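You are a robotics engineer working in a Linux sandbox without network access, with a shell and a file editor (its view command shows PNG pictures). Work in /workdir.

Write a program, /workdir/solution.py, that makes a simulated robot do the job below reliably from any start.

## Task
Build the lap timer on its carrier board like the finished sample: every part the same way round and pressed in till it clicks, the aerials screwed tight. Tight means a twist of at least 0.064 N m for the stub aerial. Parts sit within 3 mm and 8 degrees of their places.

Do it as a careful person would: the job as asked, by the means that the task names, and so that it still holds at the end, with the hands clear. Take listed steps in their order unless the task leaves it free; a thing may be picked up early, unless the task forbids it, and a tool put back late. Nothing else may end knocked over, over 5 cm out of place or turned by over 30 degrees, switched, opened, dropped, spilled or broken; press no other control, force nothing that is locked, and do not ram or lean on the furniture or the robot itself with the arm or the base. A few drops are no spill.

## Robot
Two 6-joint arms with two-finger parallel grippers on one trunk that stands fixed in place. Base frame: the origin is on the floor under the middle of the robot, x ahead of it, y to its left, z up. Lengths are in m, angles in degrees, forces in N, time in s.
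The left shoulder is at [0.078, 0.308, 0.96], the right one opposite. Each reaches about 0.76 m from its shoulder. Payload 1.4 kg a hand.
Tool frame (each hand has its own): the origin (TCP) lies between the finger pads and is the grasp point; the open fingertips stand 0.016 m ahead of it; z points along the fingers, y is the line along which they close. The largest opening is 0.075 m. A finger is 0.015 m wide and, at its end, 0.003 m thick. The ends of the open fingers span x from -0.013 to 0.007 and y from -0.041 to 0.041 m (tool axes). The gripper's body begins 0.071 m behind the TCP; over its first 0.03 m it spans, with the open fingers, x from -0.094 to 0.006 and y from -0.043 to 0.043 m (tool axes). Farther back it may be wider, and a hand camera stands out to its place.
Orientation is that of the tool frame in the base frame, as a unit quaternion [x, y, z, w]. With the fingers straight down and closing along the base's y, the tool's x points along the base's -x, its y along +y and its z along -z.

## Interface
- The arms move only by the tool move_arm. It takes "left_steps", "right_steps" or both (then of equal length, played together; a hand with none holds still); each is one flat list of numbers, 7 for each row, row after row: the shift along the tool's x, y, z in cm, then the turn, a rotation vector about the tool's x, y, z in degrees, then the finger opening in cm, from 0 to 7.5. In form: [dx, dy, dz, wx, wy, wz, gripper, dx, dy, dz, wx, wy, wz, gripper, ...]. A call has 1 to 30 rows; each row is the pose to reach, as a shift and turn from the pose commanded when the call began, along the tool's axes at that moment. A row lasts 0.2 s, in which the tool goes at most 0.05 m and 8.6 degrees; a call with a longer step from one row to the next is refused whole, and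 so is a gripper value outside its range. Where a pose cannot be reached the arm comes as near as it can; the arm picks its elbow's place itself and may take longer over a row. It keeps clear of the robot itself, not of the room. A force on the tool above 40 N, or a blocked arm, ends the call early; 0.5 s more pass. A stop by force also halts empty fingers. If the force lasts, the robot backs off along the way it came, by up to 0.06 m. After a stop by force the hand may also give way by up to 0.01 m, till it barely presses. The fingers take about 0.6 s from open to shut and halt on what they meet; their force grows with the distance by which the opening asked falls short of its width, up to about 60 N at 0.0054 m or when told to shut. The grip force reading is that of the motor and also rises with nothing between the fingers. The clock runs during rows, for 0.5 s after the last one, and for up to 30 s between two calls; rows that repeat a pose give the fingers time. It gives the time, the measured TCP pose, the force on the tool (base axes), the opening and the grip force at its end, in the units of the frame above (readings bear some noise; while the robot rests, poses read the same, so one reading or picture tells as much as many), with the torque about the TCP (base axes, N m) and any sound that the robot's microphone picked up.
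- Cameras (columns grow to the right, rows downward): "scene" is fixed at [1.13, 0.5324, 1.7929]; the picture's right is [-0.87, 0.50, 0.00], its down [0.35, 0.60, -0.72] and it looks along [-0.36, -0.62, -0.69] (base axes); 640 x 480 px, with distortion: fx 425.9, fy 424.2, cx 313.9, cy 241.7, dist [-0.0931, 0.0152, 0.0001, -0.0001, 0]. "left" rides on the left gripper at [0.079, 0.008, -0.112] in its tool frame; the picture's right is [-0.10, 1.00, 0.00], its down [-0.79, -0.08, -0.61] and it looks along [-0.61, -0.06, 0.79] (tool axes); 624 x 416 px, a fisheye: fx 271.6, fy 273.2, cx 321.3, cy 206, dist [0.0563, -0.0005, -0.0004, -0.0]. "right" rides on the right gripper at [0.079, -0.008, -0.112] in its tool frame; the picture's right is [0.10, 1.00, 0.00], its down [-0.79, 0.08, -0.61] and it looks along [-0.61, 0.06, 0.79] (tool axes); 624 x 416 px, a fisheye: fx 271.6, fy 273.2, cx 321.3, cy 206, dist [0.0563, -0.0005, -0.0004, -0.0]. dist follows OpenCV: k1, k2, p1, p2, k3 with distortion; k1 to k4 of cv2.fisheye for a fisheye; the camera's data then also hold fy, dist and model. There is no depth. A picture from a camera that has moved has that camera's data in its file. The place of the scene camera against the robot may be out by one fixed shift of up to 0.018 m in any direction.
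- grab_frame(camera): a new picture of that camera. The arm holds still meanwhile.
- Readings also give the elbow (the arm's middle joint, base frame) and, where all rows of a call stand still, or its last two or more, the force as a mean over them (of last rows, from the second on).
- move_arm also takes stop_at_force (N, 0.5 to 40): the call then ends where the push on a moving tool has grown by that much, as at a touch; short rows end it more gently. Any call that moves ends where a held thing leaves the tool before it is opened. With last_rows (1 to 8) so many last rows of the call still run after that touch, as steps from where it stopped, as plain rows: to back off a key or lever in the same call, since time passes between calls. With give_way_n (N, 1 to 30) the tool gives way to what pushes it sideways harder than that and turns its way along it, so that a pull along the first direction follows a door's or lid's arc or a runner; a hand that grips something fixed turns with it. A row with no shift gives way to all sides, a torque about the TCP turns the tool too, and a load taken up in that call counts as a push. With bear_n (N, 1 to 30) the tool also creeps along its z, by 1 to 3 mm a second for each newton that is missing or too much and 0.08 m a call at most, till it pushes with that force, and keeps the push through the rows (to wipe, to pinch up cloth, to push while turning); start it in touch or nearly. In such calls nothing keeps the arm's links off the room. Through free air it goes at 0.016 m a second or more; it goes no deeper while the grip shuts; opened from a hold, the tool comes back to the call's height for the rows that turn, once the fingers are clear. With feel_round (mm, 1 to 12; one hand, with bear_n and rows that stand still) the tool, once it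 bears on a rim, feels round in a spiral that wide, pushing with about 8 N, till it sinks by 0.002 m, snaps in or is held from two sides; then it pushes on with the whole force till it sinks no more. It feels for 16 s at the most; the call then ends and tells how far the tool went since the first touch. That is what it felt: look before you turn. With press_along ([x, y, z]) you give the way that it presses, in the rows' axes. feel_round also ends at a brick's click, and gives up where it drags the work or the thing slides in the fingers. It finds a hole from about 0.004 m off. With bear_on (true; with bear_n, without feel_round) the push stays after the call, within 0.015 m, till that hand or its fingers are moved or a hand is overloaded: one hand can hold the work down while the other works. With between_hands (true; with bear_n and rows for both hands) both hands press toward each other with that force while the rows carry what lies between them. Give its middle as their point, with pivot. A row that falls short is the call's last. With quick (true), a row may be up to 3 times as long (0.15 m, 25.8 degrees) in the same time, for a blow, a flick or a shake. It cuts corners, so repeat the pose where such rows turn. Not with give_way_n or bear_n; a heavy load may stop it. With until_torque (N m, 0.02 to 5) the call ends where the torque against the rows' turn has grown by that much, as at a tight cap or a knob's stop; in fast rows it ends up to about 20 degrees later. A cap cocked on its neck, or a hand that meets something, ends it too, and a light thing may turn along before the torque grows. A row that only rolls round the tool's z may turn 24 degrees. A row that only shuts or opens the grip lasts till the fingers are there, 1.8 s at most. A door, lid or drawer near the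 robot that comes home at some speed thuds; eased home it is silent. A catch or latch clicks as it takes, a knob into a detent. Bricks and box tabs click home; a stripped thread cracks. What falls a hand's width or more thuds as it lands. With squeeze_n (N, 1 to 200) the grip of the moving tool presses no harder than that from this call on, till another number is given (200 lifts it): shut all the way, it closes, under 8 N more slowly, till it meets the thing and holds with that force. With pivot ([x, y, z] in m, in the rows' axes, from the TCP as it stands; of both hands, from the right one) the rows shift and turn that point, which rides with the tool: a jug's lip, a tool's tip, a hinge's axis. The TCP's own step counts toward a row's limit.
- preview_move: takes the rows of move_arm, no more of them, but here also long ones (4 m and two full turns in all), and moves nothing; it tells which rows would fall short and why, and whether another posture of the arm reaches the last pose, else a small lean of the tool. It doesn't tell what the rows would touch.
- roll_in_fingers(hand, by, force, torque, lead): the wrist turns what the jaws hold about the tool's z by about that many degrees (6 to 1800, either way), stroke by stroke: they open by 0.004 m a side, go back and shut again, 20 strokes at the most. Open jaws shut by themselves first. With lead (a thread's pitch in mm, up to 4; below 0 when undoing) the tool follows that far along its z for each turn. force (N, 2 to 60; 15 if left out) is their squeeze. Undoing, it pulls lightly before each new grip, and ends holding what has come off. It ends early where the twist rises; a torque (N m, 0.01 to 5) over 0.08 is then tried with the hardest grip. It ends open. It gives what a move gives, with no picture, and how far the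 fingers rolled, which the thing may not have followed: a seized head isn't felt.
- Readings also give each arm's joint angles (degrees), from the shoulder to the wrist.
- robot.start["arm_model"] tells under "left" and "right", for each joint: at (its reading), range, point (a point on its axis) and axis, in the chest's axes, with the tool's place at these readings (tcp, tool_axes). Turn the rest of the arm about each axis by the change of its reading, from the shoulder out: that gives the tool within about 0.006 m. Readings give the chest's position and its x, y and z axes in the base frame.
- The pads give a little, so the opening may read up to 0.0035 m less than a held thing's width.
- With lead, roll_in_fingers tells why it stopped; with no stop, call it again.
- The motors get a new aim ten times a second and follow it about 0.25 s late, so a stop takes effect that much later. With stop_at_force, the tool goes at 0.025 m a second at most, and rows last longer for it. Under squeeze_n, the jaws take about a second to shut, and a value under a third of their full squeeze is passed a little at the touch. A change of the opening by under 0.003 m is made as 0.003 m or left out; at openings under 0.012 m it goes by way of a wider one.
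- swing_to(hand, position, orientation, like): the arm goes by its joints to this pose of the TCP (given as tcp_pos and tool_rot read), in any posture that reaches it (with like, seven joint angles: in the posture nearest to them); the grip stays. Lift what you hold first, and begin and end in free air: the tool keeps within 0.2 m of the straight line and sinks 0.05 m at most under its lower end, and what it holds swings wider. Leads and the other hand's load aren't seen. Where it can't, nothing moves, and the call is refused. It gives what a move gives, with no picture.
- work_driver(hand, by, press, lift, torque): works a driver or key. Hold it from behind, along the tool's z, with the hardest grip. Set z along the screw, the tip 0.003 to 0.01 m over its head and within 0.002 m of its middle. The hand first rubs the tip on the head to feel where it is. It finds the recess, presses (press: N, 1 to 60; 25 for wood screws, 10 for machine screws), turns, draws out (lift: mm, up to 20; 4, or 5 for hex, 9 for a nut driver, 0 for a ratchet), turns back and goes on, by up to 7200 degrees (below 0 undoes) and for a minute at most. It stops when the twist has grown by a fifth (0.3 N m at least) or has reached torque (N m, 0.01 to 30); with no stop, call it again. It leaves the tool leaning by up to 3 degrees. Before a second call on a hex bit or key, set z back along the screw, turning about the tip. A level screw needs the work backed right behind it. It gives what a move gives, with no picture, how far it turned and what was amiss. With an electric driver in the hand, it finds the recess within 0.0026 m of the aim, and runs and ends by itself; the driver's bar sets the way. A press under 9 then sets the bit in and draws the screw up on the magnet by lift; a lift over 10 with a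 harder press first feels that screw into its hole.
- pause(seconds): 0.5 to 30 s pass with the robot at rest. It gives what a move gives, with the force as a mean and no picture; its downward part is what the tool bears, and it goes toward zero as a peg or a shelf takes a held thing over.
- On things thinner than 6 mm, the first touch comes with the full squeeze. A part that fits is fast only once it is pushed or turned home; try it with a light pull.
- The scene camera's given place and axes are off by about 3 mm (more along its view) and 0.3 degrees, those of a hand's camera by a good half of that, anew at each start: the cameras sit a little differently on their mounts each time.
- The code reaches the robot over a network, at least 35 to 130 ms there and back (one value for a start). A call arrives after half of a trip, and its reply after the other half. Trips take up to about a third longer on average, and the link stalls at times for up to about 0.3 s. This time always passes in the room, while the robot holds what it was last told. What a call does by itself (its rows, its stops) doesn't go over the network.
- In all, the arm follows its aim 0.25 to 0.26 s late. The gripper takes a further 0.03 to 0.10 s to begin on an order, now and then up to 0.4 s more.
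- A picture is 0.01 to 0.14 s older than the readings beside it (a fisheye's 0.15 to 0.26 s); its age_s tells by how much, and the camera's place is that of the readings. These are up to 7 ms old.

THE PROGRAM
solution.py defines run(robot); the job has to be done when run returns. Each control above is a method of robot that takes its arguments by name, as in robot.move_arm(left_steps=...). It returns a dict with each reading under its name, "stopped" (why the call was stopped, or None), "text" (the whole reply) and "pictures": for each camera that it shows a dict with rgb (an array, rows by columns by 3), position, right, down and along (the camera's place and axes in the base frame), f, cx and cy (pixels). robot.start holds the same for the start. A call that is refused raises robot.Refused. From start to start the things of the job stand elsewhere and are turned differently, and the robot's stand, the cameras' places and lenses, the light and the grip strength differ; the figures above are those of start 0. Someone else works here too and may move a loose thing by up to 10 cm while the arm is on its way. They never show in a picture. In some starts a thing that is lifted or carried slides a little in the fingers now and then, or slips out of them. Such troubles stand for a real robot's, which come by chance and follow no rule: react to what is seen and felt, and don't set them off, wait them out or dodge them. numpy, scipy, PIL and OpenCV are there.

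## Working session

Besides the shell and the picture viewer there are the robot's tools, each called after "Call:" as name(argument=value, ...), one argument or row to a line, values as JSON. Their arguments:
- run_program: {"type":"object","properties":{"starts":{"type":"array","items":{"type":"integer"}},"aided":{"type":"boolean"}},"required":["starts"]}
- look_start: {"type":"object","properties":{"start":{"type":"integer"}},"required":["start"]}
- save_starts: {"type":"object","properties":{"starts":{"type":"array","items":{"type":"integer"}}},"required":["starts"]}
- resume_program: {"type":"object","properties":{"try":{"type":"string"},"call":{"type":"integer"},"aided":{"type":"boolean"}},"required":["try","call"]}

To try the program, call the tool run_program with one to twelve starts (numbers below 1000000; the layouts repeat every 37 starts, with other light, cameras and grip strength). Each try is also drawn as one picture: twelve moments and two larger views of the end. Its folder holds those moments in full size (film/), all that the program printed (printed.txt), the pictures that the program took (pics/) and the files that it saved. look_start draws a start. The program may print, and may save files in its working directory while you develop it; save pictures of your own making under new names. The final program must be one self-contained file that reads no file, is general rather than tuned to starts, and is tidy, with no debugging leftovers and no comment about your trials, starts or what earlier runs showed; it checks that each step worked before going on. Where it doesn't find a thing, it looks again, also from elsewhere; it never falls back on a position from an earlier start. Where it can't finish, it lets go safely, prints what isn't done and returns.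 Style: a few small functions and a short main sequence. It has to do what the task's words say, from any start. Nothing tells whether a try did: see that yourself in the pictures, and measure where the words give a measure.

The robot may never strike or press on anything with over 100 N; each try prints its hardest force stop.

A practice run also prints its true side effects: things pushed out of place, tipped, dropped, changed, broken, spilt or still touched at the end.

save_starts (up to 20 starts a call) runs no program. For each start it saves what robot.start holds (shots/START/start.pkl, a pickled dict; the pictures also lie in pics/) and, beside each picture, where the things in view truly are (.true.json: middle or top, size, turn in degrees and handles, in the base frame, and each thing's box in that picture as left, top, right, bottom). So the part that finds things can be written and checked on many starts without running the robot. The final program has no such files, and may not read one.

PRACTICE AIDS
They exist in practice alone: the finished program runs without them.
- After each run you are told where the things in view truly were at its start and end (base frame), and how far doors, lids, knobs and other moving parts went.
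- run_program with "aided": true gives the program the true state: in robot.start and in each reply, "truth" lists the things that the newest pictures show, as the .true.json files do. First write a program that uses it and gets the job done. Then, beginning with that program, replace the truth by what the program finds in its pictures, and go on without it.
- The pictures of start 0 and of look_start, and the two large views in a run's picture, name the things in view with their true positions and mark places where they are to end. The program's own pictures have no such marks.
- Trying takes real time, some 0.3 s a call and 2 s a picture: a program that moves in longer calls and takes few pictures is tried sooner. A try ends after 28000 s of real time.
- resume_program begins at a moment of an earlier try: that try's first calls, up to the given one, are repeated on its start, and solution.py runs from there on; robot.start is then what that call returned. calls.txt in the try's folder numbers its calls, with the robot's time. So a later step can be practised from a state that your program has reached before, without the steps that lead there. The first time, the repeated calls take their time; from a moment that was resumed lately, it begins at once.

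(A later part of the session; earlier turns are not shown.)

```bash
cd /workdir; cat src/d_detect.py
```

```text
# ---------------------------------------------------------------- finding loose parts

PITCH = 1.5  # mm between the samples of a patch
MAP_START, MAP_SIZE = np.array([-340, -800]), (600, 1400)


@dataclass(eq=False)
class Part:
    kind: Kind
    pose: np.ndarray
    quality: float = 1.0  # of a loose part: how well it was seen; of a fitted one: whether it proved fast
    turned: float = 0.0   # how far it has been screwed on

    @property
    def middle(self):
        return put(self.pose, [0, 0, self.kind.size[2] / 2])

    @property
    def solids(self):
        return moved(self.pose, self.kind.solids)


def height_map(solids, ground=None):
    """The height of the solids over each square millimetre."""
    heights = np.full(MAP_SIZE, -200, F32) if ground is None else ground.copy()
    for solid in solids:
        low = np.clip(np.floor(solid.corners.min(0)[:2]) - MAP_START, 0, MAP_SIZE).astype(int)
        high = np.clip(np.ceil(solid.corners.max(0)[:2]) + 1 - MAP_START, 0, MAP_SIZE).astype(int)
        x, y = np.ogrid[low[0]:high[0], low[1]:high[1]]
        top, bottom = np.inf, -np.inf
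        for (a, b, c), offset in zip(solid.normals, solid.offsets):
            level = (offset - a * (x + MAP_START[0]) - b * (y + MAP_START[1])) / (c if abs(c) > 1e-6 else 1e-6)
            top, bottom = (top, np.maximum(bottom, level)) if c < -1e-6 else (np.minimum(top, level), bottom)
        cells = heights[low[0]:high[0], low[1]:high[1]]
        np.maximum(cells, np.where(top >= bottom, top, -200), out=cells)
    return heights


def height_at(heights, points):
    rows, columns = (np.clip(points[..., i] - (MAP_START[i] - .5), 0, MAP_SIZE[i] - 1).astype(int) for i in (0, 1))
    return heights[rows, columns]


def placed_as_seen(views, solids):
    """The mat or the tray where it truly lies. The top of each is less yellow than the bench."""
    low, high = solids[0].corners.min(0), solids[0].corners.max(0)
    middle, half, reach = np.r_[(low + high)[:2] / 2, high[2]], (high - low) / 2, 70
    x, y = (np.arange(-int(side) - 16 - reach, int(side) + 17 + reach) for side in half[:2])
    grid, edges = np.stack(np.broadcast_arrays(x[:, None], y, 0), -1), 0
    for view in views:
        yellow, clear = (cv2.remap(image.astype(F32), view.pixel(grid + middle).astype(F32), None, cv2.INTER_LINEAR)
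                         for image in (tones(blur(view.rgb.astype(F32), 1))[..., 2], view.clear))
        edges = edges + np.dstack(np.gradient(yellow)).clip(-.02, .02) * clear[..., None]
    fits = []
    for yaw in range(-10, 11):
        outside = (abs(put(turn('z', -yaw), grid[reach:-reach, reach:-reach])) - half)[..., :2].max(2).clip(-2, 2)
        _, score, _, place = cv2.minMaxLoc(cv2.matchTemplate(edges, np.dstack(np.gradient(F32(outside))), cv2.TM_CCORR))
        fits.append((score, place[1] - reach, place[0] - reach, yaw))
    _, x, y, yaw = max(fits)
    return moved(at(x, y) @ at(*middle) @ turn('z', yaw) @ at(*-middle), solids)


@cache
def rests(kind):
    """The ways in which a part can lie on a level top, the usual ones first."""
    sides = [turn('y', 90) @ turn('z', spin) for spin in ((0,) if kind.round else (0, 90, 180, 270)[:4 // kind.symmetry])]
    ways = [np.eye(4), turn('y', 180), *sides]
    if kind in (CELL, AERIAL):
        ways = [sides[0], ways[0]]
    ways = [way @ at(z=-kind.size[2] / 2) for way in ways]
    return [at(z=-put(way, corners(kind.solids))[:, 2].min()) @ way for way in ways]


def nearest_rest(kind, pose):
    axes = np.s_[2:3] if kind.round else np.s_[0:3]
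    return min(rests(kind), key=lambda rest: norm(rest[2, axes] - pose[2, axes]))


def odds(kind, poses):
    """How likely it is that a part lies in this way."""
    return np.where((abs(poses[..., 2, 2] - rests(kind)[0][2, 2]) < .45) | (kind is FUSE), 1, .75)


def support(ground, part):
    """The level on which a part lies, and by how much its highest prop is higher.

    On an edge it lies on the higher level if that bears nearly half of it.
    """
    points = part.kind.bulk @ part.pose[:3, :3].T + part.middle
    under = np.sort(height_at(ground, points[points[:, 2] < points[:, 2].min() + 3.5]).clip(-32))
    level = under[len(under) * 3 // 5:].mean()
    return level, under[-1] - level


def unlike(seen, colour, darker, brighter):
    """Under 1 where a tone could be this colour in some light."""
    strength = norm(colour[1:]) + 1e-6
    along = seen[..., 1:] @ colour[1:] / strength - strength
    across = seen[..., 1:] @ (colour[:0:-1] * [1, -1]) / strength
    light = seen[..., 0] - colour[0]
    off = np.maximum(np.maximum(-light - darker, light - brighter), 0)
    return (along / (.25 + .45 * strength)) ** 2 + (across / (.25 + .15 * strength)) ** 2 + (off / .45) ** 2


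def outlines(kind, turns, plane, steps):
    """A part in each orientation as seen square to a plane: twice the colour's number, plus one if it faces up."""
    to_part = (np.swapaxes(turns[:, :3, :3], 1, 2) @ plane[:3, :3]).astype(F32)
    grid = np.stack(np.broadcast_arrays(steps, steps[:, None], 1), -1).astype(F32)
    shape = (len(turns), len(steps), len(steps))
    depth, face, colours = np.full(shape, np.inf, F32), np.full(shape, -1, np.int8), {}
    for solid in moved(at(z=-kind.size[2] / 2), kind.solids):
        outline = solid.corners @ to_part[..., :2]
        inside = (steps >= outline.min(1)[..., None]) & (steps <= outline.max(1)[..., None])
        which, row, column = np.nonzero(inside[:, 1, :, None] & inside[:, 0, None])
        normals = (solid.normals @ to_part + 1e-6).astype(F32).T
        slope = normals[2][:, which]
        cuts = (solid.offsets.astype(F32)[:, None] - normals[0][:, which] * grid[row, column, 0]
                - normals[1][:, which] * grid[row, column, 1]) / slope
        entries = np.where(slope < 0, cuts, -np.inf)
        entry = entries.max(0)
        hit = (entry < np.where(slope < 0, np.inf, cuts).min(0)) & (entry < depth[which, row, column])
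        numbers = [2 * colours.setdefault(tuple(colour), len(colours)) for colour in solid.colours]
        looks, place = numbers + (turns[:, 2, :3] @ solid.normals.T > .5), (which[hit], row[hit], column[hit])
        depth[place], face[place] = entry[hit], looks[which[hit], entries[:, hit].argmax(0)]
    return face, list(colours)


class Scan:
    """A picture parted into bench and things, in which parts are sought one after the other."""

    def __init__(self, bench, view):
        self.bench, self.view = bench, view
        tops = ([TABLE], bench.mat, bench.tray, [LEDGE])
        bodies = [(solids, inv(view.camera)) for solids in (*tops, moved(bench.carrier, bench.board()), FIXTURES)]
        drawing = Drawing(view.lens, bodies, np.s_[0:view.lens.size[1], 0:view.lens.size[0]])
        body = drawing.body[drawing.face[:, :, 0]]
        self.points = put(view.camera, np.moveaxis(drawing.rays[..., 0], 0, -1) / (drawing.nearness[..., :1] + 1e-6))
        self.known = view.clear & (grow(np.uint8((body < 0) | (body > 3 + (view.information is not None))), 1) == 0)
        image = blur(view.rgb.astype(F32), .6)
        areas = [(self.known & (body == i), colour) for i, colour in enumerate((WOOD, PINK, PLANK, SLATE))]
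        areas = [(area, colour, np.median(image[area], 0)) for area, colour in areas if area.sum() > 300]
        gain = np.average([usual / colour for _, colour, usual in areas] + [np.ones(3)], 0,
                          [area.sum() * (colour != SLATE) for area, colour, _ in areas] + [1])
        self.tones = tones(image / gain)
        unlike_board = (((self.tones - tones(mean4(drawing.colours[drawing.face]))) / [1, .4, .4]) ** 2).sum(2)
        unlike_board = cv2.morphologyEx(unlike_board.astype(F32).clip(0, 1), cv2.MORPH_OPEN, np.ones((5, 5)))
        self.taken, self.on_carrier = np.zeros(body.shape, F32), grow(np.uint8(body == 4), 2) > 0
        self.thing = self.known * np.where(self.on_carrier, unlike_board, F32(1))
        for area, _, usual in areas:
            near = grow(np.uint8(area), 4) > 0
            self.thing[near] = np.minimum(self.thing, self.unlike_top(area, tones(usual / gain)))[near]

    def unlike_top(self, area, usual):
        """How much each pixel differs from this top as it looks nearby, in glare or in shade."""
        shaded = unlike(self.tones, usual, .5, .2) * 4
        plain = area * (shaded < .6)
        for _ in range(5):
            weight = (plain * area).astype(F32)
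            local = (blur(self.tones * weight[..., None], 5) + usual * 1e-3) / (blur(weight, 5) + 1e-3)[..., None]
            differs = (((self.tones - local) / [.28, .16, .2]) ** 2).sum(2)
            plain = (differs < .3) | (shaded < .3)
        return np.minimum(np.minimum(differs, shaded), 1)

    def patch(self, point):
        """Samples the picture on a plane through the point that faces the camera."""
        self.plane = facing(self.view.camera, point)
        steps = np.arange(-36, 37) * PITCH
        grid = put(self.plane, np.stack(np.broadcast_arrays(steps, steps[:, None], 0), -1))
        pixels = self.view.pixel(grid).astype(F32)
        seen, thing, known, taken = (cv2.remap(image.astype(F32), pixels, None, cv2.INTER_LINEAR)
                                     for image in (self.tones, self.thing, self.known, self.taken))
        self.sample, self.gains = (seen, thing, known, taken), {}

    def gain(self, colour, upward):
        """What each sample of the patch says for a face of this colour."""
        if (colour, upward) not in self.gains:
            seen, thing, known, taken = self.sample
            misfit = np.minimum(unlike(seen, tones(np.multiply(colour, 1 if upward else SIDE_LIGHT)), .2, .2), 1)
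            self.gains[colour, upward] = (thing - .8 * misfit) * known * (1 - taken) - .3 * taken - .05 * (1 - known)
        return self.gains[colour, upward]

    def match(self, kind, turns, reach):
        """For each of a part's orientations its best score in the patch, its shift there and its area."""
        half = int(norm(kind.size) / 2 / PITCH)
        reach = min(reach, 36 - half)
        steps = np.arange(-half, half + 1) * PITCH
        face, looks = outlines(kind, turns, self.plane, steps)
        scores, edge = 0, 36 - half - reach
        for index in np.unique(face)[1:]:
            gain = self.gain(looks[index // 2], index % 2)[edge:73 - edge, edge:73 - edge].astype(F32)
            used = (face == index).any(0)
            shifted = np.lib.stride_tricks.sliding_window_view(gain, (2 * reach + 1,) * 2)[used]
            scores = scores + (face[:, used] == index).astype(F32) @ shifted.reshape(len(shifted), -1)
        shifts = (np.stack(np.divmod(scores.argmax(1), 2 * reach + 1)[::-1], 1) - reach) * PITCH
        return scores.max(1), shifts, (face >= 0).sum((1, 2))

    def rest_on_ground(self, kind, attitude, point):
        """The part as it lies on the ground, on the line of sight through a point."""
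        eye, rise = origin(self.view.camera), nearest_rest(kind, attitude)[2] @ [0, 0, kind.size[2] / 2, 1]
        level = height_at(self.bench.ground, point + kind.bulk).max(initial=-32)
        for _ in range(3):
            point = eye + (point - eye) * (level + rise - eye[2]) / (point[2] - eye[2])
            part = Part(kind, at(*point) @ attitude @ at(z=-kind.size[2] / 2))
            level = support(self.bench.ground, part)[0]
        return part

    def guesses(self, kind):
        """The likeliest few, distinct ways in which a part may lie in the patch: (score, kind, orientation, point)."""
        yaws = turn('z', np.arange(0, 360, 20))
        ways = [frame(way[:3, :3], (0, 0, 0)) for way in rests(kind)]
        turns = [(yaws[:len(yaws) // kind.symmetry + 1] if abs(way[2, 2]) > .5 else yaws) @ way for way in ways]
        turns = np.concatenate(turns)
        scores, shifts, _ = self.match(kind, turns, 12 if max(kind.size) > 30 else 8)
        scores = scores * odds(kind, turns)
        for _ in range(min(4, len(turns) // 6)):
            best = scores.argmax()
            yield scores[best], kind, turns[best], put(self.plane, [*shifts[best], 0])
            scores[norm(gap(turns[best], turns), axis=1) < 50] = 0

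    def polish(self, kind, attitude, point):
        """Turns a guess to its best score, and tilts it where it may lie tilted. Gives the score and the part."""
        part = self.rest_on_ground(kind, attitude, point)
        self.patch(part.middle)
        axes, up = 'z' if self.bench.lies_level(part) else 'zxy', attitude[2, :3]
        for size in (16, 10, 10, 6, 3):
            turns = np.array([attitude] + [turn(axis, size * way) @ attitude for axis in axes for way in (1, -1)])
            scores, shifts, areas = self.match(kind, turns, 3)
            tilts = np.degrees(np.arccos(np.clip(turns[:, 2, :3] @ up, -1, 1)))
            scores = scores - areas * (.015 * (tilts > 1) + .0012 * tilts)
            best = scores.argmax()
            attitude = turns[best]
        part = self.rest_on_ground(kind, attitude, put(self.plane, [*shifts[best], 0]))
        part.quality = scores[best] / areas[best]
        return scores[best], part

    def best_part(self, point, kinds):
        """The part that best explains the picture round a point. One that was seen there before gets a hearing too."""
        self.patch(point)
        guesses = sorted((guess for kind in kinds for guess in self.guesses(kind)), key=lambda guess: -guess[0])
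        earlier = [(np.inf, part.kind, frame(part.pose[:3, :3], (0, 0, 0)), part.middle)
                   for part in self.bench.loose if part.kind in kinds and norm(part.middle - point) < max(part.kind.size) * .6]
        best, best_merit = None, 5
        for rough, *guess in earlier + guesses[:12]:
            if rough > max(.7 * best_merit, 12):
                score, part = self.polish(*guess)
                score = score * odds(part.kind, part.pose)
                if score > best_merit and part.quality > .2:
                    match = self.bench.refine(self.view, part, 3 + 5 * (rough == np.inf))
                    merit = score * max(match, 0) ** 2
                    part.quality = part.quality * match + .1 * (rough == np.inf and match > .7)
                    if merit > best_merit and match > .55:
                        best, best_merit = part, merit
        return best

    def parts(self, kinds, centre, radius):
        """All parts of these kinds that lie within the radius."""
        x, y = self.points[..., 0], self.points[..., 1]
        open_ground = (np.hypot(x - centre[0], y - centre[1]) < radius) & (x < 130) & (y > -640) & (y < 380)
        on_carrier = (abs(centre - origin(self.bench.carrier))[:2] < [85, 125]).all()
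        open_ground &= on_carrier | ~self.on_carrier
        sigma = 4.5 * self.view.lens.focal[0] / norm(centre - origin(self.view.camera))
        earlier = np.zeros_like(self.thing)
        for part in self.bench.loose:
            cv2.circle(earlier, self.view.pixel(part.middle).round().astype(int), 2, .45, -1)
        found = []
        for _ in range(30):
            heat = np.maximum(blur(self.thing * (1 - self.taken), sigma), earlier * (1 - self.taken)) * open_ground
            peak = np.unravel_index(heat.argmax(), heat.shape)
            if heat[peak] < .4:
                break
            sight = self.points[peak] - origin(self.view.camera)
            part = self.best_part(self.points[peak] + sight * 7 / sight[2], kinds)
            if part and part.quality > .3:
                outline = cv2.convexHull(self.view.pixel(corners(part.solids)).round().astype(np.int32))
                cv2.fillConvexPoly(self.taken, outline, 1)
                found.append(part)
                if self.taken[peak]:
                    continue
            open_ground &= norm(self.points - self.points[peak], axis=-1) > 9
        return found
```

```bash
cd /workdir; cat src/e_arm.py
```

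```text
# ---------------------------------------------------------------- the arms

DOWN = turn('y', 180)
WRIST = np.array([-44, 0, -166.3])
UPPER_ARM, FOREARM, ELBOW_KINK = 264.0, np.hypot(245, 60), np.degrees(np.arctan2(60, 245))
LIMITS = np.array([(-100, 75), (-60, 117), (ELBOW_KINK + 5, 170), (-87.5, 87.5), (3, 177), (-117.5, 117.5)]).T
STIFFNESS = np.array([80, 80, 80, 10, 10, 10]) * 1e3  # N mm per radian
FRICTION, RUN_UP = .27, 1.0  # how far a joint lags in its direction of motion, and the way that brings this about
LONGEST_PUSH = 300  # how far a command may lie beyond the hand
TRUNK = np.array([(97, 0, -125, 1), (-95, 0, -85, 1)]), (170, 215)  # two points of the hand and the least x for each
PARKED = np.array([-50, 5, 100, 70, 90, 0.])

# Unknowns of an arm: six joint offsets, the camera's shift and turn on its mount, three joints' sag, two links' lengths.
ERROR_SPREAD = np.r_[1.2, [2] * 5, 1.2, 1.2, 1.7, [.15] * 3, .4, .7, 2, 4, 4]
USUAL_SAG = np.array([0, 1.8, 7.5])


def forward(side, joints, longer=(0, 0)):
    q = np.moveaxis(joints, -1, 0)
    return (at(60, 300 * side, 960) @ turn('z', -side * q[0]) @ at(20) @ turn('y', q[1]) @ at(z=UPPER_ARM + longer[0])
            @ turn('y', q[2] - 90 - ELBOW_KINK) @ at(FOREARM + longer[1]) @ turn('y', q[3] - 90 + ELBOW_KINK) @ at(z=-74)
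            @ turn('x', side * (q[4] - 90)) @ turn('z', side * q[5]) @ DOWN @ at(*-WRIST))


def inverse(side, pose, longer=(0, 0)):
    """The joints for a pose in the base frame, and how much farther the arm could stretch."""
    upper, fore = UPPER_ARM + longer[0], FOREARM + longer[1]
    x, y, z = np.moveaxis(origin(pose) + pose[..., :3, :3] @ WRIST - [60, 300 * side, 960], -1, 0)
    heading = np.degrees(np.arctan2(y, x))
    hand = turn('z', -heading) @ pose @ DOWN
    pitch = np.arctan2(hand[..., 0, 2], hand[..., 2, 2])
    lean, roll = -np.arcsin(np.clip(hand[..., 1, 2], -1, 1)), np.arctan2(hand[..., 1, 0], hand[..., 1, 1])
    out, up = np.hypot(x, y) - 20 + 74 * np.sin(pitch), z + 74 * np.cos(pitch)
    bend = np.arccos(np.clip((out ** 2 + up ** 2 - upper ** 2 - fore ** 2) / (2 * upper * fore), -1, .996))
    shoulder = np.degrees(np.arctan2(out, up) - np.arctan2(fore * np.sin(bend), upper + fore * np.cos(bend)))
    elbow = np.degrees(bend) + ELBOW_KINK
    joints = np.stack([-side * heading, shoulder, elbow, np.degrees(pitch) - shoulder - elbow + 180,
                       90 + side * np.degrees(lean), side * np.degrees(roll)], -1)
    return joints, upper + fore - np.hypot(out, up)


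def misreading(joints, errors):
    """By how much the joints truly stand off their readings."""
    upper, fore, hand = np.moveaxis(np.radians(np.cumsum(joints[..., 1:4], -1)), -1, 0)
    wrist_load = .1 * np.sin(hand)
    elbow_load = wrist_load + .454 * np.sin(fore - np.radians(ELBOW_KINK))
    loads = np.stack([elbow_load + .792 * np.sin(upper), elbow_load, wrist_load], -1)
    offsets = errors[:6] + np.zeros_like(joints)
    offsets[..., 1:4] += (USUAL_SAG + errors[12:15]) * loads
    return offsets


def pointing(point, yaw=0.0, pitch=0.0):
    """A hand pose with level jaws: straight down, leant forward by pitch, then turned by yaw."""
    return at(*point) @ turn('z', yaw) @ turn('y', -np.asarray(pitch)) @ DOWN


def hull_points(opening):
    """Points all over the hand's surface and its camera."""
    points = [(x, y, z) for x, z in ((95, -96), (97, -130), (60, -96), (35, -85), (8, -71), (20, -150), (-50, -150))
              for y in (-24, -12, 0, 12, 24)]
    depths = np.r_[16, 13, 9, 4, -4, -13, -25, -38, -48, -71]
    for side in (1, -1):
        rings = finger_rings(opening, side).reshape(len(FINGER), -1)
        rings = np.stack([np.interp(-depths, -FINGER[:, 0], column) for column in rings.T], 1).reshape(-1, 4, 3)
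        points += [*rings.reshape(-1, 3), *(rings[:, 1] + rings[:, 2]) / 2, *(rings[:2, 0] + rings[:2, 3]) / 2]
    return np.array(points, float)


class Arm:
    """One arm with its camera. It is moved by true poses; what it is told makes up for its known errors."""

    def __init__(self, rig, name, side):
        self.rig, self.name, self.side = rig, name, side
        self.lens = Lens(rig.robot.start['pictures'][name])
        self.errors = np.zeros(len(ERROR_SPREAD))
        self.tcp_sightings = []
        self.opening = 75.0
        self.load = np.zeros((0, 3))
        self.note(rig.robot.start)
        self.aim, self.lag, self.stopped = self.joints, np.zeros(6), None

    def note(self, reply):
        axes = Rotation.from_quat(reply[self.name + '_tool_rot']).as_matrix()
        self.joints = inverse(self.side, frame(axes, np.multiply(reply[self.name + '_tcp_pos'], 1e3)))[0]
        self.width = reply[self.name + '_grip_width'] * 1e3
        self.rig.heard += str(reply.get('heard') or '')
        self.rig.time = reply['time']

    def mount(self, errors):
        nominal = at(78.9, 7.7 * self.side, -112.3) @ turn('z', 90 + 5.6 * self.side) @ turn('x', -37.75)
        return nominal @ step(errors[6:12])

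    def pose_at(self, joints):
        return self.rig.base @ forward(self.side, joints + misreading(joints, self.errors), self.errors[15:])

    @property
    def pose(self):
        return self.pose_at(self.joints)

    def solve(self, pose):
        """The joints to tell for a pose, or for the nearest one within reach."""
        joints = inverse(self.side, inv(self.rig.base) @ pose, self.errors[15:])[0]
        return np.clip(joints - misreading(joints - misreading(joints, self.errors), self.errors), *LIMITS)

    def slack(self, poses):
        """How far poses are from the arm's limits, in degrees, with 2 mm of reach counted as one."""
        poses = inv(self.rig.base) @ poses
        joints, stretch = inverse(self.side, poses, self.errors[15:])
        joints = joints - misreading(joints, self.errors)
        room = np.minimum(stretch, (poses[..., 0, :] @ TRUNK[0].T - TRUNK[1]).min(-1))
        return np.minimum(np.minimum(joints - LIMITS[0], LIMITS[1] - joints).min(-1), room / 2)

    def rows(self, start, path, stride, swing=8.0):
        """Spaces rows along a path of joints, by at most so many mm and degrees."""
        path = np.vstack([start, path])
        path = np.linspace(path[:-1], path[1:], 6, axis=1).reshape(-1, 6)
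        poses = forward(self.side, path)
        steps = gap(poses[:-1], poses[1:])
        effort = np.r_[0, np.cumsum(np.maximum(norm(steps[:, :3], axis=1) / stride, norm(steps[:, 3:], axis=1) / swing))]
        marks = np.linspace(0, effort[-1], int(effort[-1]) + 2)[1:]
        return np.stack([np.interp(marks, effort, column) for column in path.T], 1)

    def send(self, rows, **options):
        """Plays rows of joints."""
        for chunk in np.array_split(rows, (len(rows) + 29) // 30):
            steps = gap(forward(self.side, self.aim), forward(self.side, chunk))
            steps = np.c_[steps[:, :3] / 10, steps[:, 3:], np.full(len(chunk), self.opening / 10)]
            reply = self.rig.robot.move_arm(**{self.name + '_steps': steps.ravel().tolist()}, **options)
            self.note(reply)
            self.aim, self.stopped = chunk[-1], reply['stopped']
            if self.stopped or any('out of reach' in key for key in reply):
                self.aim = np.clip(self.joints, *LIMITS)
                self.rig.renew()
                break

    def renew(self):
        """Commands the arm's aim outright; all other moves are steps from the last command."""
        pose = forward(self.side, self.aim)
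        with suppress(self.rig.robot.Refused):
            self.note(self.rig.robot.swing_to(
                hand=self.name, position=(origin(pose) / 1e3).tolist(), like=np.insert(self.aim, 2, 0).tolist(),
                orientation=Rotation.from_matrix(pose[:3, :3]).as_quat().tolist()))

    def play(self, path, stride=40.0, swing=8.0, rest=1, **options):
        rows = self.rows(self.aim, path, stride, swing)
        self.send(np.vstack([rows, *[rows[-1]] * rest]), **options)

    def sweep(self, commands, counts):
        """Goes through the commands in so many rows each. An arm that strains counts as blocked where a call ends."""
        ends = np.vstack([self.aim, commands])
        self.send(np.vstack([np.linspace(a, b, max(count, len(self.rows(a, b, 45))) + 1)[1:]
                             for a, b, count in zip(ends, ends[1:], counts)]))

    def line(self, start, end):
        change = gap(start, end)
        shares = np.linspace(0, 1, 13)[1:]
        return self.solve(np.array([start @ step(change * share) for share in shares]))

    def follow(self, path, **options):
        """Plays a path of joints, each told ahead by as much as its friction keeps it back."""
        self.play(np.clip(path + FRICTION * np.tanh(3 * np.gradient(path, axis=0)), *LIMITS), **options)

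    def go(self, *poses, **options):
        """Moves through the poses in straight lines."""
        poses = [self.pose_at(self.aim), *poses]
        self.play(np.vstack([self.line(a, b) for a, b in zip(poses, poses[1:])]), **options)

    def lower(self, pose, height, touching=False):
        """Comes straight down to a pose, and learns by how much the joints lag there. Gives the shift that is left.

        A run-up makes every joint arrive from a known side, so that its friction acts alike each time.
        """
        path = self.solve(at(z=np.linspace(height, 0, 5)) @ pose)
        way = np.sign(path[-1] - path[0] + .1)
        path = np.clip(path + self.lag + way * FRICTION, *LIMITS)
        run_up = np.clip(path[0] - way * (RUN_UP - way * (path[-1] - path[0])).clip(0), *LIMITS)
        self.send(np.vstack([self.rows(self.aim, path[0], 15), run_up, run_up, self.rows(run_up, path, 7), path[-1]]))
        miss = origin(pose) - origin(self.pose)
        if not touching and np.abs(miss).max() < 5:
            self.lag = np.clip(self.lag + self.solve(pose) - self.joints, -1.5, 1.5)
        return miss

    def hover(self, pose):
        """Travels to a pose in free air and comes down to it as it will come down to the work below."""
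        self.travel(at(z=12) @ pose, rest=0)
        self.lag = np.zeros(6)
        self.lower(pose, 12)

    def lift(self, height, stride=15):
        self.go(at(z=height) @ self.pose, stride=stride)

    def raised(self, poses):
        """The poses, lifted till the hand and its load clear all that stands on the bench."""
        points = np.r_[hull_points(self.width), self.load] @ np.swapaxes(poses[:, :3, :3], 1, 2) + origin(poses)[:, None]
        need = (height_at(self.rig.skyline, points) - points[..., 2]).max(1)
        return at(z=maximum_filter1d(need, 5).clip(0)) @ poses

    def rise(self, stride=20):
        self.go(*self.raised(self.pose[None]), stride=stride, rest=0)

    def travel(self, pose, rest=1):
        """Goes up, across by the joints and down to a pose."""
        for _ in range(3):
            start, goal = self.pose_at(self.aim), self.solve(pose)
            across = self.raised(self.pose_at(np.linspace(self.aim, goal, 25)))
            up = self.rows(self.aim, self.line(start, across[0]), 30)
            over = self.rows(up[-1], self.solve(across), 42)
            down = self.rows(over[-1], self.line(across[-1], pose), 22)
            self.send(np.vstack([up, over, over[-1], down, *[down[-1]] * rest]))
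            if self.stopped or np.abs(self.aim - goal).max() < 4:
                break
        if self.stopped:
            raise Trouble('the %s arm was stopped on its way' % self.name)

    def park(self):
        if np.abs(self.aim - PARKED).max() > 3:
            self.travel(self.pose_at(PARKED), rest=0)

    def grip(self, opening, **options):
        self.opening = opening
        self.play(self.aim, **options)

    def pushing(self, pose, point, force):
        """The command with which the soft joints, held in a pose, push on a point with a force."""
        joints = self.solve(pose)
        changes = self.pose_at(joints + np.eye(6) * 1e-3) @ inv(self.pose_at(joints))
        torques = (changes[:, :3] @ np.r_[point, 1] - point) @ force / np.radians(1e-3)
        commands = np.clip(joints + np.degrees(torques / STIFFNESS) * np.linspace(0, 1, 60)[:, None],
                           LIMITS[0] - [0, 0, 4, 0, 0, 0], LIMITS[1])
        ahead = norm(origin(forward(self.side, commands)) - origin(forward(self.side, joints)), axis=1)
        return commands[ahead < LONGEST_PUSH][-1]

    def look(self):
        reply = self.rig.robot.grab_frame(camera=self.name)
        picture = reply['pictures'][self.name]
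        self.rig.heard += str(reply.get('heard') or '')
        left, _, right = np.linalg.svd(np.stack([picture['right'], picture['down'], picture['along']], 1))
        camera = frame(left @ right, np.multiply(picture['position'], 1e3))
        self.joints = inverse(self.side, camera @ inv(self.mount(np.zeros(12))))[0]
        mount = self.mount(self.errors)
        return View(picture['rgb'], self.lens, self.pose @ mount, mount, self.width, self.joints)

    def viewpoint(self, point, distance, yaws=(0, 20, -20), steepest=-10):
        """An easy pose from which the point shows well clear of the fingers."""
        shoulder = put(self.rig.base, [60, 300 * self.side, 960])
        heading = np.degrees(np.arctan2(*(point - shoulder)[1::-1]))
        pitch, yaw = (a.ravel() for a in np.meshgrid(np.arange(steepest, 56, 4), yaws))
        mount = self.mount(self.errors)
        poses = pointing(point, heading + yaw, pitch) @ at(*-put(mount @ turn('x', 19), [0, 0, distance]))
        return self.raised(poses[[np.argmin(pitch + np.abs(yaw) / 5 + 9 * np.maximum(8 - self.slack(poses), 0))]])[0]


def locate_carrier(picture):
    """The base frame in the carrier's, roughly, from the green board and the pink mat in the scene picture."""
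    xs, ys = np.arange(200, 900, 2), np.arange(-800, 600, 2)
    ground = np.stack(np.broadcast_arrays(xs[:, None], ys, CARRIER_HEIGHT), -1) / 1e3 - picture['position']
    seen = ground.reshape(-1, 3) @ np.stack([picture['right'], picture['down'], picture['along']], 1)
    matrix = np.array([[picture['f'], 0, picture['cx']], [0, picture['fy'], picture['cy']], [0, 0, 1]])
    pixels = cv2.projectPoints(seen, np.zeros(3), np.zeros(3), matrix, np.array(picture['dist'], float))[0]
    top = cv2.remap(picture['rgb'], pixels.reshape(len(xs), len(ys), 2).astype(F32), None, cv2.INTER_LINEAR) + F32(8)
    red, green, blue = np.moveaxis(top, -1, 0)

    def count(mask, length, width):
        return cv2.boxFilter(mask.astype(F32), -1, (width // 2, length // 2), normalize=False)

    board, mat = (green > 1.12 * blue) & (green > 1.02 * red), (red > 1.15 * green) & (blue > green)
    score = 2 * count(board, 140, 220) - count(board, 170, 250) + np.roll(count(mat, 126, 280), (36, 144), (0, 1)) / 2
    row, column = np.unravel_index(score.argmax(), score.shape)
    return at(-xs[row], -ys[column], -CARRIER_HEIGHT)


class Rig:
    """Both arms and where the robot stands against the carrier."""

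    def __init__(self, robot):
        self.robot, self.time, self.heard = robot, 0.0, ''
        self.base = locate_carrier(robot.start['pictures']['scene'])
        self.arms = Arm(self, 'right', -1), Arm(self, 'left', 1)
        self.sightings = {arm: [] for arm in self.arms}
        self.skyline = np.full(MAP_SIZE, 80, F32)
        self.renew()

    def renew(self):
        """At the start and after a stop the commands of both arms are not known."""
        for arm in self.arms:
            arm.renew()

    def use(self, arm):
        for other in self.arms:
            if other is not arm:
                other.park()

    def arm_near(self, point):
        return self.arms[int(put(inv(self.base), point)[1] > 0)]

    def learn(self, arm, view, information):
        """Fits the robot's stand and the arms' errors to all the camera poses that the carrier has shown."""
        weights = np.linalg.cholesky(inv(inv(information + np.eye(6) * 1e-4) + inv(spread(.9, .9, .9, .3, .3, .3)))).T
        self.sightings[arm].append((view.joints, inv(view.camera), weights))

        def unpack(x):
            return turn('z', x[2]) @ at(x[0], x[1], -CARRIER_HEIGHT), np.split(x[3:], 2)

        def misses(x):
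            (base, both), terms = unpack(x), [x[2:3] / .25]
            for a, errors in zip(self.arms, both):
                terms.append(errors / ERROR_SPREAD)
                if self.sightings[a]:
                    joints, boards, trust = map(np.array, zip(*self.sightings[a]))
                    cameras = base @ forward(a.side, joints + misreading(joints, errors), errors[15:]) @ a.mount(errors)
                    terms.append((trust @ gap(np.eye(4), cameras @ boards)[..., None]).ravel())
                    terms.append((origin(inv(a.mount(errors))) - np.median(a.tcp_sightings, 0)) / [.15, .3, .8])
            return np.concatenate(terms)

        yaw = gap(np.eye(4), self.base)[5]
        x = np.r_[origin(turn('z', -yaw) @ self.base)[:2], yaw, self.arms[0].errors, self.arms[1].errors]
        x = least_squares(misses, x, method='lm').x
        self.base, (self.arms[0].errors, self.arms[1].errors) = unpack(x)

    def calibrate(self, arm):
        """Looks at the carrier from several sides to learn the arm's errors."""
        self.use(arm)
        for y, distance, yaws, steepest in ((20, 250, [0], 5), (0, 200, [-45, -30], 10), (40, 190, [40, 25], 20),
                                            (30, 185, [0], 42), (50, 220, [-20, 20], -10)):
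            arm.travel(arm.viewpoint(np.array([-10, y * arm.side, 0]), distance, np.multiply(yaws, arm.side), steepest))
            view = arm.look()
            arm.tcp_sightings.append(finger_offset(view, arm.mount(np.zeros(12))))
            information = register(view, CARRIER, reaches=(12,) if self.sightings[arm] else (50, 12), doubt=20)
            if information is not None:
                self.learn(arm, view, information)
        if len(self.sightings[arm]) < 2:
            raise Trouble('the %s hand did not find the carrier board' % arm.name)
```

```bash
cd /workdir; cat src/f_plan.py src/g_bench.py
```

```text
# ---------------------------------------------------------------- planning how to take and put a part

PLAY = 9       # how much wider than a part the jaws open
REGRASP = 7    # the cost of setting a part down and taking it anew
BLOCKED = 30   # the cost of having to clear another part away


@dataclass
class Grasp:
    """The hand's pose in a part's frame, the part's width between the jaws and what speaks against it; or arrays."""
    pose: np.ndarray
    width: np.ndarray
    cost: np.ndarray


@cache
def grasps(kind):
    ways = []
    for depth, cost in ((1.2, 12), (2.5, 2), (4, 1.25), (6.5, .8)):
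        pads = at(z=depth - FINGER[0, 0])
        for spin in range(0, 360 // kind.symmetry, 15 if kind.round else 90):
            ways += [(turn('z', spin) @ pointing((0, 0, hold), 0, angle) @ pads, kind.size[1 - spin // 90 % 2], cost)
                     for hold in kind.holds for angle in range(-180, 180, 5)]
        if kind in (CELL, AERIAL):
            ways += [(at(z=kind.size[2] / 2) @ turn('x', way) @ pads, kind.size[2], cost + 3) for way in (90, -90)]
    poses, widths, costs = map(np.array, zip(*ways))
    if kind is BUZZER:  # its square plug shows only from the side
        costs = costs + 8 * (poses[:, 2, 0] + .3).clip(0)
    return Grasp(poses, widths, costs)


def hand_points(hands, width):
    """Points on hands that open and shut round this width, lowered by a margin that grows toward the wrist."""
    shut = hull_points(width)
    points = np.r_[hull_points(width + PLAY), shut[shut[:, 2] > 0]].astype(F32)
    placed = points @ np.swapaxes(hands[:, :3, :3], 1, 2).astype(F32) + origin(hands)[:, None].astype(F32)
    placed[..., 2] -= np.interp(-points[:, 2], [-13, 40, 95], [.3, 2, 5])
    return placed


class Terrain:
    """What is in a hand's way: fixed things forbid a pose, loose ones and a narrow miss make it dearer."""

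    def __init__(self, fixed, loose):
        self.heights = height_map([solid for part in loose for solid in part.solids], fixed)
        self.layers = np.dstack([grow(fixed, 2)] + [grow(self.heights, margin) for margin in (2, 4, 7, 11)])

    def cost(self, hands, width):
        points = hand_points(hands, width)
        depths = (height_at(self.layers, points) - points[..., 2:]).max(1)
        return np.where(depths[:, 0] > 3, np.inf, (depths / 1.5).clip(0, [2, 1, 1, 1, 1]) @ [10, BLOCKED, 4, 1.5, .5])

    def free_spots(self, radius, reserved):
        """The roomiest level spot near the front in each stretch of the bench."""
        heights = self.heights
        uneven = (grow(heights, 1) + grow(-heights, 1) > .5) | (heights < BENCH - 1) | (heights > 3) | reserved
        room = cv2.distanceTransform(np.uint8(~uneven), cv2.DIST_L2, 5) - radius
        x, y = np.indices(MAP_SIZE) + MAP_START[:, None, None]
        merit = np.where((room > 4) & (x < 30) & ((x < -75) | (abs(y) > 115)), room.clip(0, 22) - x / 8, -np.inf)
        spots = []
        for middle in range(-420, 300, 85):
            stretch = np.s_[:, middle - 35 - MAP_START[1]:middle + 35 - MAP_START[1]]
            best = np.unravel_index(merit[stretch].argmax(), merit[stretch].shape)
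            if merit[stretch][best] > -np.inf:
                spots.append([array[stretch][best] for array in (x, y, heights)])
        return spots


class Planner:
    """Finds the cheapest way for a part to its seat, by way of free spots on the bench if need be.

    Without a seat the way ends on any free spot.
    """

    def __init__(self, bench, kind, seat, without, reserved=False):
        self.bench, self.kind, self.seat, self.reserved = bench, kind, seat, reserved
        self.arms, self.grasps = bench.rig.arms, grasps(kind)
        self.twins = turn('z', np.arange(kind.symmetry) * 360 / kind.symmetry)
        fixed, loose = bench.ground, [part for part in bench.loose if part not in without]
        self.terrain = Terrain(fixed, loose)
        self.direct = np.full((len(self.arms), len(self.grasps.cost)), np.inf)
        if seat is not None:
            seated = moved(seat, kind.solids)
            own_bay = grow(height_map(seated), 6) > -100
            self.at_seat = Terrain(np.where(own_bay, F32(corners(seated)[:, 2].min() + kind.floor), fixed), loose)
            self.direct = np.array([self.fitting(arm, self.grasps).min(0) for arm in self.arms])

    def costs(self, arm, poses, grasp, terrain, lean=.65):
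        """What holding the part costs, by its pose, by its turns that look alike and by the grasp."""
        twins = poses[:, None] @ self.twins
        upward = np.einsum('pti,gij->jptg', twins[..., 2, :3].astype(F32), grasp.pose[:, :3, :3].astype(F32))
        place = np.array(np.nonzero((abs(upward[1]) < lean) & (upward[2] < -.1) & (upward[0] < .7)))
        hands = twins[place[0], place[1]] @ grasp.pose[place[2]]
        slack = arm.slack(hands)
        place, hands, slack = place[:, slack > 1], hands[slack > 1], slack[slack > 1]
        pitched, leant = hands[:, 2, 0] ** 2, hands[:, 2, 1] ** 2
        cost = 3 * pitched + 20 * (pitched - .6).clip(0) + 12 * leant + 4 * (1 - slack / 14).clip(0) ** 2
        cost += (-arm.side * hands[:, 1, 3] - 130).clip(0) / 15  # far across the body an arm's errors are little known
        for width in np.unique(grasp.width):
            these = np.flatnonzero(grasp.width[place[2]] == width)
            for chunk in np.array_split(these, len(these) // 3000 + 1):
                cost[chunk] += terrain.cost(hands[chunk], width)
        for failed in self.bench.failures:
            cost += 5 * np.exp(-(((hands - failed)[:, :3] / [.6, .6, .6, 25]) ** 2).sum((1, 2)))
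        table = np.full(upward.shape[1:], np.inf, F32)
        table[tuple(place)] = cost
        return table

    def seating(self, arm, grasp):
        """What each grasp costs at the seat. Jaws round a module's ends would land on its sockets."""
        by_the_ends = abs(grasp.pose[:, :3, 1]) @ [self.kind.symmetry == 1, 0, 1] > .5
        return self.costs(arm, self.seat[None], grasp, self.at_seat)[0] + np.where(by_the_ends, np.inf, 0)

    def swings(self, arm, grasp):
        """The same for a hand that turns the part clockwise on its seat by 0, 15, 30 ... degrees."""
        costs = self.seating(arm, grasp)
        return np.maximum.accumulate([np.roll(costs, turns, 0) for turns in range(10 if self.kind is AERIAL else 1)])

    def fitting(self, arm, grasp):
        """What fitting costs, by the part's turn and the grasp. An aerial's thread must be started at once."""
        return self.swings(arm, grasp)[2 * (self.kind is AERIAL)]

    @cached_property
    def stages(self):
        """The poses in which the part may be set down, what the way on from each costs, and that for each grasp."""
        kind, poses, risks = self.kind, [], []
        for spot in self.terrain.free_spots(max(kind.size) / 2 + 4, self.reserved):
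            for rest in rests(kind):
                if rest[2, 2] > -.5 and not (kind is CELL and rest[2, 2] > .5):
                    yaws = range(0, 360 // (kind.symmetry if rest[2, 2] > .5 else 1), 30)
                    poses += [at(*spot) @ turn('z', yaw) @ rest for yaw in yaws]
                    risks += [0 if np.allclose(rest, rests(kind)[0]) or kind is FUSE else 5] * len(yaws)
        poses = np.array(poses).reshape(-1, 4, 4)
        holding = np.array([self.costs(arm, poses, self.grasps, self.terrain, .1).min(1) for arm in self.arms])
        onward, by_grasp = np.add(risks, REGRASP), self.direct
        for _ in range(3):
            if self.seat is not None:
                best = np.minimum(self.direct, by_grasp) + self.grasps.cost
                onward = np.add(risks, REGRASP) + (holding + best[:, None]).min((0, 2))
            by_grasp = (holding + onward[:, None]).min(1, initial=np.inf)
        return poses, onward, by_grasp

    def first_step(self, part):
        """The arm that takes the part, its grasp with the cost of the whole way, and whether it is to be fitted so."""
        taking = np.array([self.costs(arm, part.pose[None], self.grasps, self.terrain)[0] for arm in self.arms])
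        sure_of_tilt = self.kind.round or self.bench.lies_level(part)
        totals, fits = taking + self.grasps.cost + np.where(sure_of_tilt, self.direct[:, None], np.inf), True
        if totals.min() >= self.direct.min() + REGRASP + 4:
            staged = taking + self.grasps.cost + self.stages[2][:, None]
            totals, fits = (staged, False) if staged.min() < totals.min() else (totals, True)
        arm, twin, index = np.unravel_index(totals.argmin(), totals.shape)
        return self.arms[arm], Grasp(self.twins[twin] @ self.grasps.pose[index], self.grasps.width[index], totals.min()), fits

    def best_seat(self, arm, pose, width):
        """The turn on its seat that suits a part in this grasp best, or None if the grasp is of no use there."""
        costs = self.fitting(arm, Grasp(pose[None], np.array([width]), 0))[:, 0]
        return self.twins[costs.argmin()] if costs.min() < self.direct.min() + 25 else None

    def best_swing(self):
        """The arm and the grasp with which a part on its seat is best worked at, and the turn of a stroke."""
        costs = np.stack([self.swings(arm, self.grasps) for arm in self.arms], -1).T + self.grasps.cost[:, None, None]
        costs = costs + 40 / (np.arange(costs.shape[-1]) + .01)
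        if costs.min() == np.inf:
            raise Trouble('the %s cannot be reached on its seat' % self.kind.name)
        arm, index, twin, steps = np.unravel_index(costs.argmin(), costs.shape)
        return self.arms[arm], Grasp(self.twins[twin] @ self.grasps.pose[index], self.grasps.width[index], 0), 15 * steps

    def best_stage(self, arm, pose, width):
        """Where a part is best set down from a grasp, or None."""
        poses, onward, _ = self.stages
        costs = self.costs(arm, poses, Grasp(pose[None], np.array([width]), 0), self.terrain, .25)[..., 0]
        costs = costs + np.minimum(onward, 200)[:, None]
        if costs.min(initial=np.inf) < np.inf:
            stage, twin = np.unravel_index(costs.argmin(), costs.shape)
            return poses[stage] @ self.twins[twin]
# ---------------------------------------------------------------- keeping track of the bench

RIGHT_STATIONS = ((-10, -170), (-90, -90), (-90, -230), (-90, -370), (-70, -510))
LEFT_STATIONS = ((-110, 30), (-90, 160), (-80, 280), (10, 230))
ALL_STATIONS = [(x, y) for x in (-110, 10) for y in range(-545, 380, 115)]
ANGLES = (((0, 20, -20), -10), ((40, 25), 10), ((-40, -25), 10), ((0, 20, -20), 30))  # yaws and least pitch of a look


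class Bench:
    """What the robot knows of the loose parts, the fitted ones and all that stands about."""

    def __init__(self, rig):
        self.rig, self.loose, self.fitted = rig, [], []
        self.mat, self.tray, self.carrier = MAT, TRAY, np.eye(4)  # fitted parts' poses are given on the carrier
        self.failures = []  # hand poses with which a step went wrong
        self.missed = []  # parts that were not where they seemed to be
        self.furniture = self.ground = height_map([TABLE, LEDGE, *FIXTURES])

    def board(self):
        return CARRIER + [solid for part in self.fitted for solid in part.solids]

    def update(self):
        """Renews the heights of what is fixed and of the room that a travelling hand must keep."""
        self.ground = height_map(self.mat + self.tray + moved(self.carrier, self.board()), self.furniture)
        heights = height_map([solid for part in self.loose for solid in part.solids], self.ground)
        self.rig.skyline = cv2.dilate(heights.clip(22), np.ones((51, 51))) + 20

    def seats_left(self, kind):
        return len(kind.seats) - sum(part.kind is kind for part in self.fitted)

    def loose_of(self, kind):
        return [part for part in self.loose if part.kind is kind]

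    def lies_level(self, part):
        return support(self.ground, part)[1] < .5 and (part.kind.symmetry > 1 or part.pose[2, 2] > .5)

    def look(self, arm, held=()):
        """A picture, placed by the carrier where that is near. Follows the carrier if it has slid."""
        view = arm.look()
        read, others = view.camera, [(part.kind.solids, inv(self.carrier) @ part.pose) for part in held]
        distance = norm((origin(view.tool) - origin(self.carrier))[:2] / [1.3, 1])
        for reaches in ((16,), (45, 12))[:int(distance < 180) + int(distance < 110)]:
            view.camera = inv(self.carrier) @ read
            view.information = register(view, self.board(), others, reaches)
            if view.information is not None:
                x, y, _, _, _, yaw = gap(np.eye(4), read @ inv(view.camera))
                slid = gap(self.carrier, at(x, y) @ turn('z', yaw))
                if distance < 110 and norm(slid * [1, 1, 0, 0, 0, 2]) > 8:
                    self.carrier = at(x, y) @ turn('z', yaw)
                view.camera = self.carrier @ view.camera
                return view
        view.camera = read
        return view

    def look_at(self, arm, point, distance, angle=0):
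        self.rig.use(arm)
        arm.opening = 75
        arm.travel(arm.viewpoint(point, distance, *ANGLES[angle % len(ANGLES)]))
        return self.look(arm)

    def scan(self, view, centre, radius):
        """Renews the loose parts round a point from a picture. Gives those that it shows."""
        self.update()
        found = Scan(self, view).parts([kind for kind in KINDS if self.seats_left(kind)], centre, radius)
        for known, doubted in ((self.fitted, 2), (self.missed, .5 * (radius > 60))):
            found = [new for new in found if new.quality > doubted
                     or all(part.kind is not new.kind or norm(part.middle - new.middle) > 20 for part in known)]
        found = [part for part in found if view.shows(part.solids)]
        self.loose = found + [old for old in self.loose if all(norm(old.middle - new.middle) > 13 for new in found)
                              and not (norm((old.middle - centre)[:2]) < radius - 12 and view.shows(old.solids))]
        self.update()
        return found

    def survey(self, arm):
        """Looks over the arm's half of the bench."""
        points = [np.array([x, y, 0.]) for x, y in (LEFT_STATIONS if arm.side > 0 else RIGHT_STATIONS)]
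        views = [self.look_at(arm, point, 250) for point in points]
        for view in views:
            if view.information is None:
                view.information = register(view, SAMPLE, doubt=10)
            if view.information is not None:
                self.rig.learn(arm, view, view.information)
        if arm.side > 0:
            self.tray = placed_as_seen(views[1:], TRAY)
        else:
            self.mat = placed_as_seen(views[1:], MAT)
        for view, point in zip(views, points):
            self.scan(view, point, 125)

    def search(self, kind, angle):
        """Looks all over the bench till a part of this kind turns up; first where one is likeliest."""
        lost = [part.middle[:2] for part in self.missed if part.kind is kind] or [np.array([-100, 250])]
        surplus = [part for part in self.loose if len(self.loose_of(part.kind)) > self.seats_left(part.kind)]
        looks = [(*part.middle[:2], 170, 60) for part in sorted(surplus, key=lambda part: part.quality)]
        looks += [(*point, 240, 125) for point in sorted(ALL_STATIONS, key=lambda point: norm(point - lost[-1]))]
        for x, y, distance, radius in looks:
            point = np.array([x, y, 0.])
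            self.scan(self.look_at(self.rig.arm_near(point), point, distance, angle), point, radius)
            if self.loose_of(kind):
                return
        raise Missing('no loose %s was found' % kind.name)

    def spot(self, part, arm, angle):
        """The part as a close look shows it now. If it has gone, a wider look follows."""
        centre, angle = part.middle, 3 - angle if part.kind is BUZZER else angle
        found = [new for new in self.scan(self.look_at(arm, centre, 170, angle), centre, 60) if new.kind is part.kind]
        if found:
            return min(found, key=lambda new: norm(new.middle - centre))
        self.loose = [other for other in self.loose if other is not part]
        self.scan(self.look_at(arm, centre, 250, angle + 1), centre, 125)
        self.missed.append(part)
        raise Trouble('the %s is not where it was' % part.kind.name)

    def locate(self, view, part, guess, prior, reach):
        """Fits a part to a picture near its last pose. Gives how well it matches, and the pose."""
        near = [(other.kind.solids, other.pose) for other in self.loose
                if other is not part and 13 < norm(other.middle - part.middle) < 70]
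        things = [(self.board(), self.carrier), *near]
        scenery = things + [([TABLE, LEDGE, BIN, *self.mat, *self.tray], np.eye(4))]
        fits = [(*likeness(view, solids, part.pose, scenery, reach), solids) for solids in (part.kind.solids, *part.kind.guises)]
        _, pose, solids = max(fits, key=lambda fit: fit[0])
        pose, spin = align(view, solids, pose, guess, prior, things)[0], np.eye(4)
        if part.kind is BUZZER:  # only its small plug shows its turn
            spin = max(turn('z', np.arange(-45, 45, 5)), key=lambda spin: likeness(view, solids, pose @ spin, scenery)[0])
            solids, prior = moved(spin, solids), inv(inv(prior) + np.diag([0, 0, 0, 0, 0, 100]))
            pose = align(view, solids, pose, guess, prior, things, (1.3, .9, .9, .9))[0]
        return likeness(view, solids, pose, scenery)[0], pose @ spin

    def refine(self, view, part, reach):
        """Fits a loose part to a picture, as far as the ground leaves it free. Gives how well it matches."""
        height = .7 + support(self.ground, part)[1] * .4
        tilt, axes = .7 if self.lies_level(part) else 5, inv(part.pose) @ at(*part.middle)
        match, part.pose = self.locate(view, part, part.pose, spread(4, 4, height, tilt, tilt, 10, pose=axes), reach)
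        return match
```

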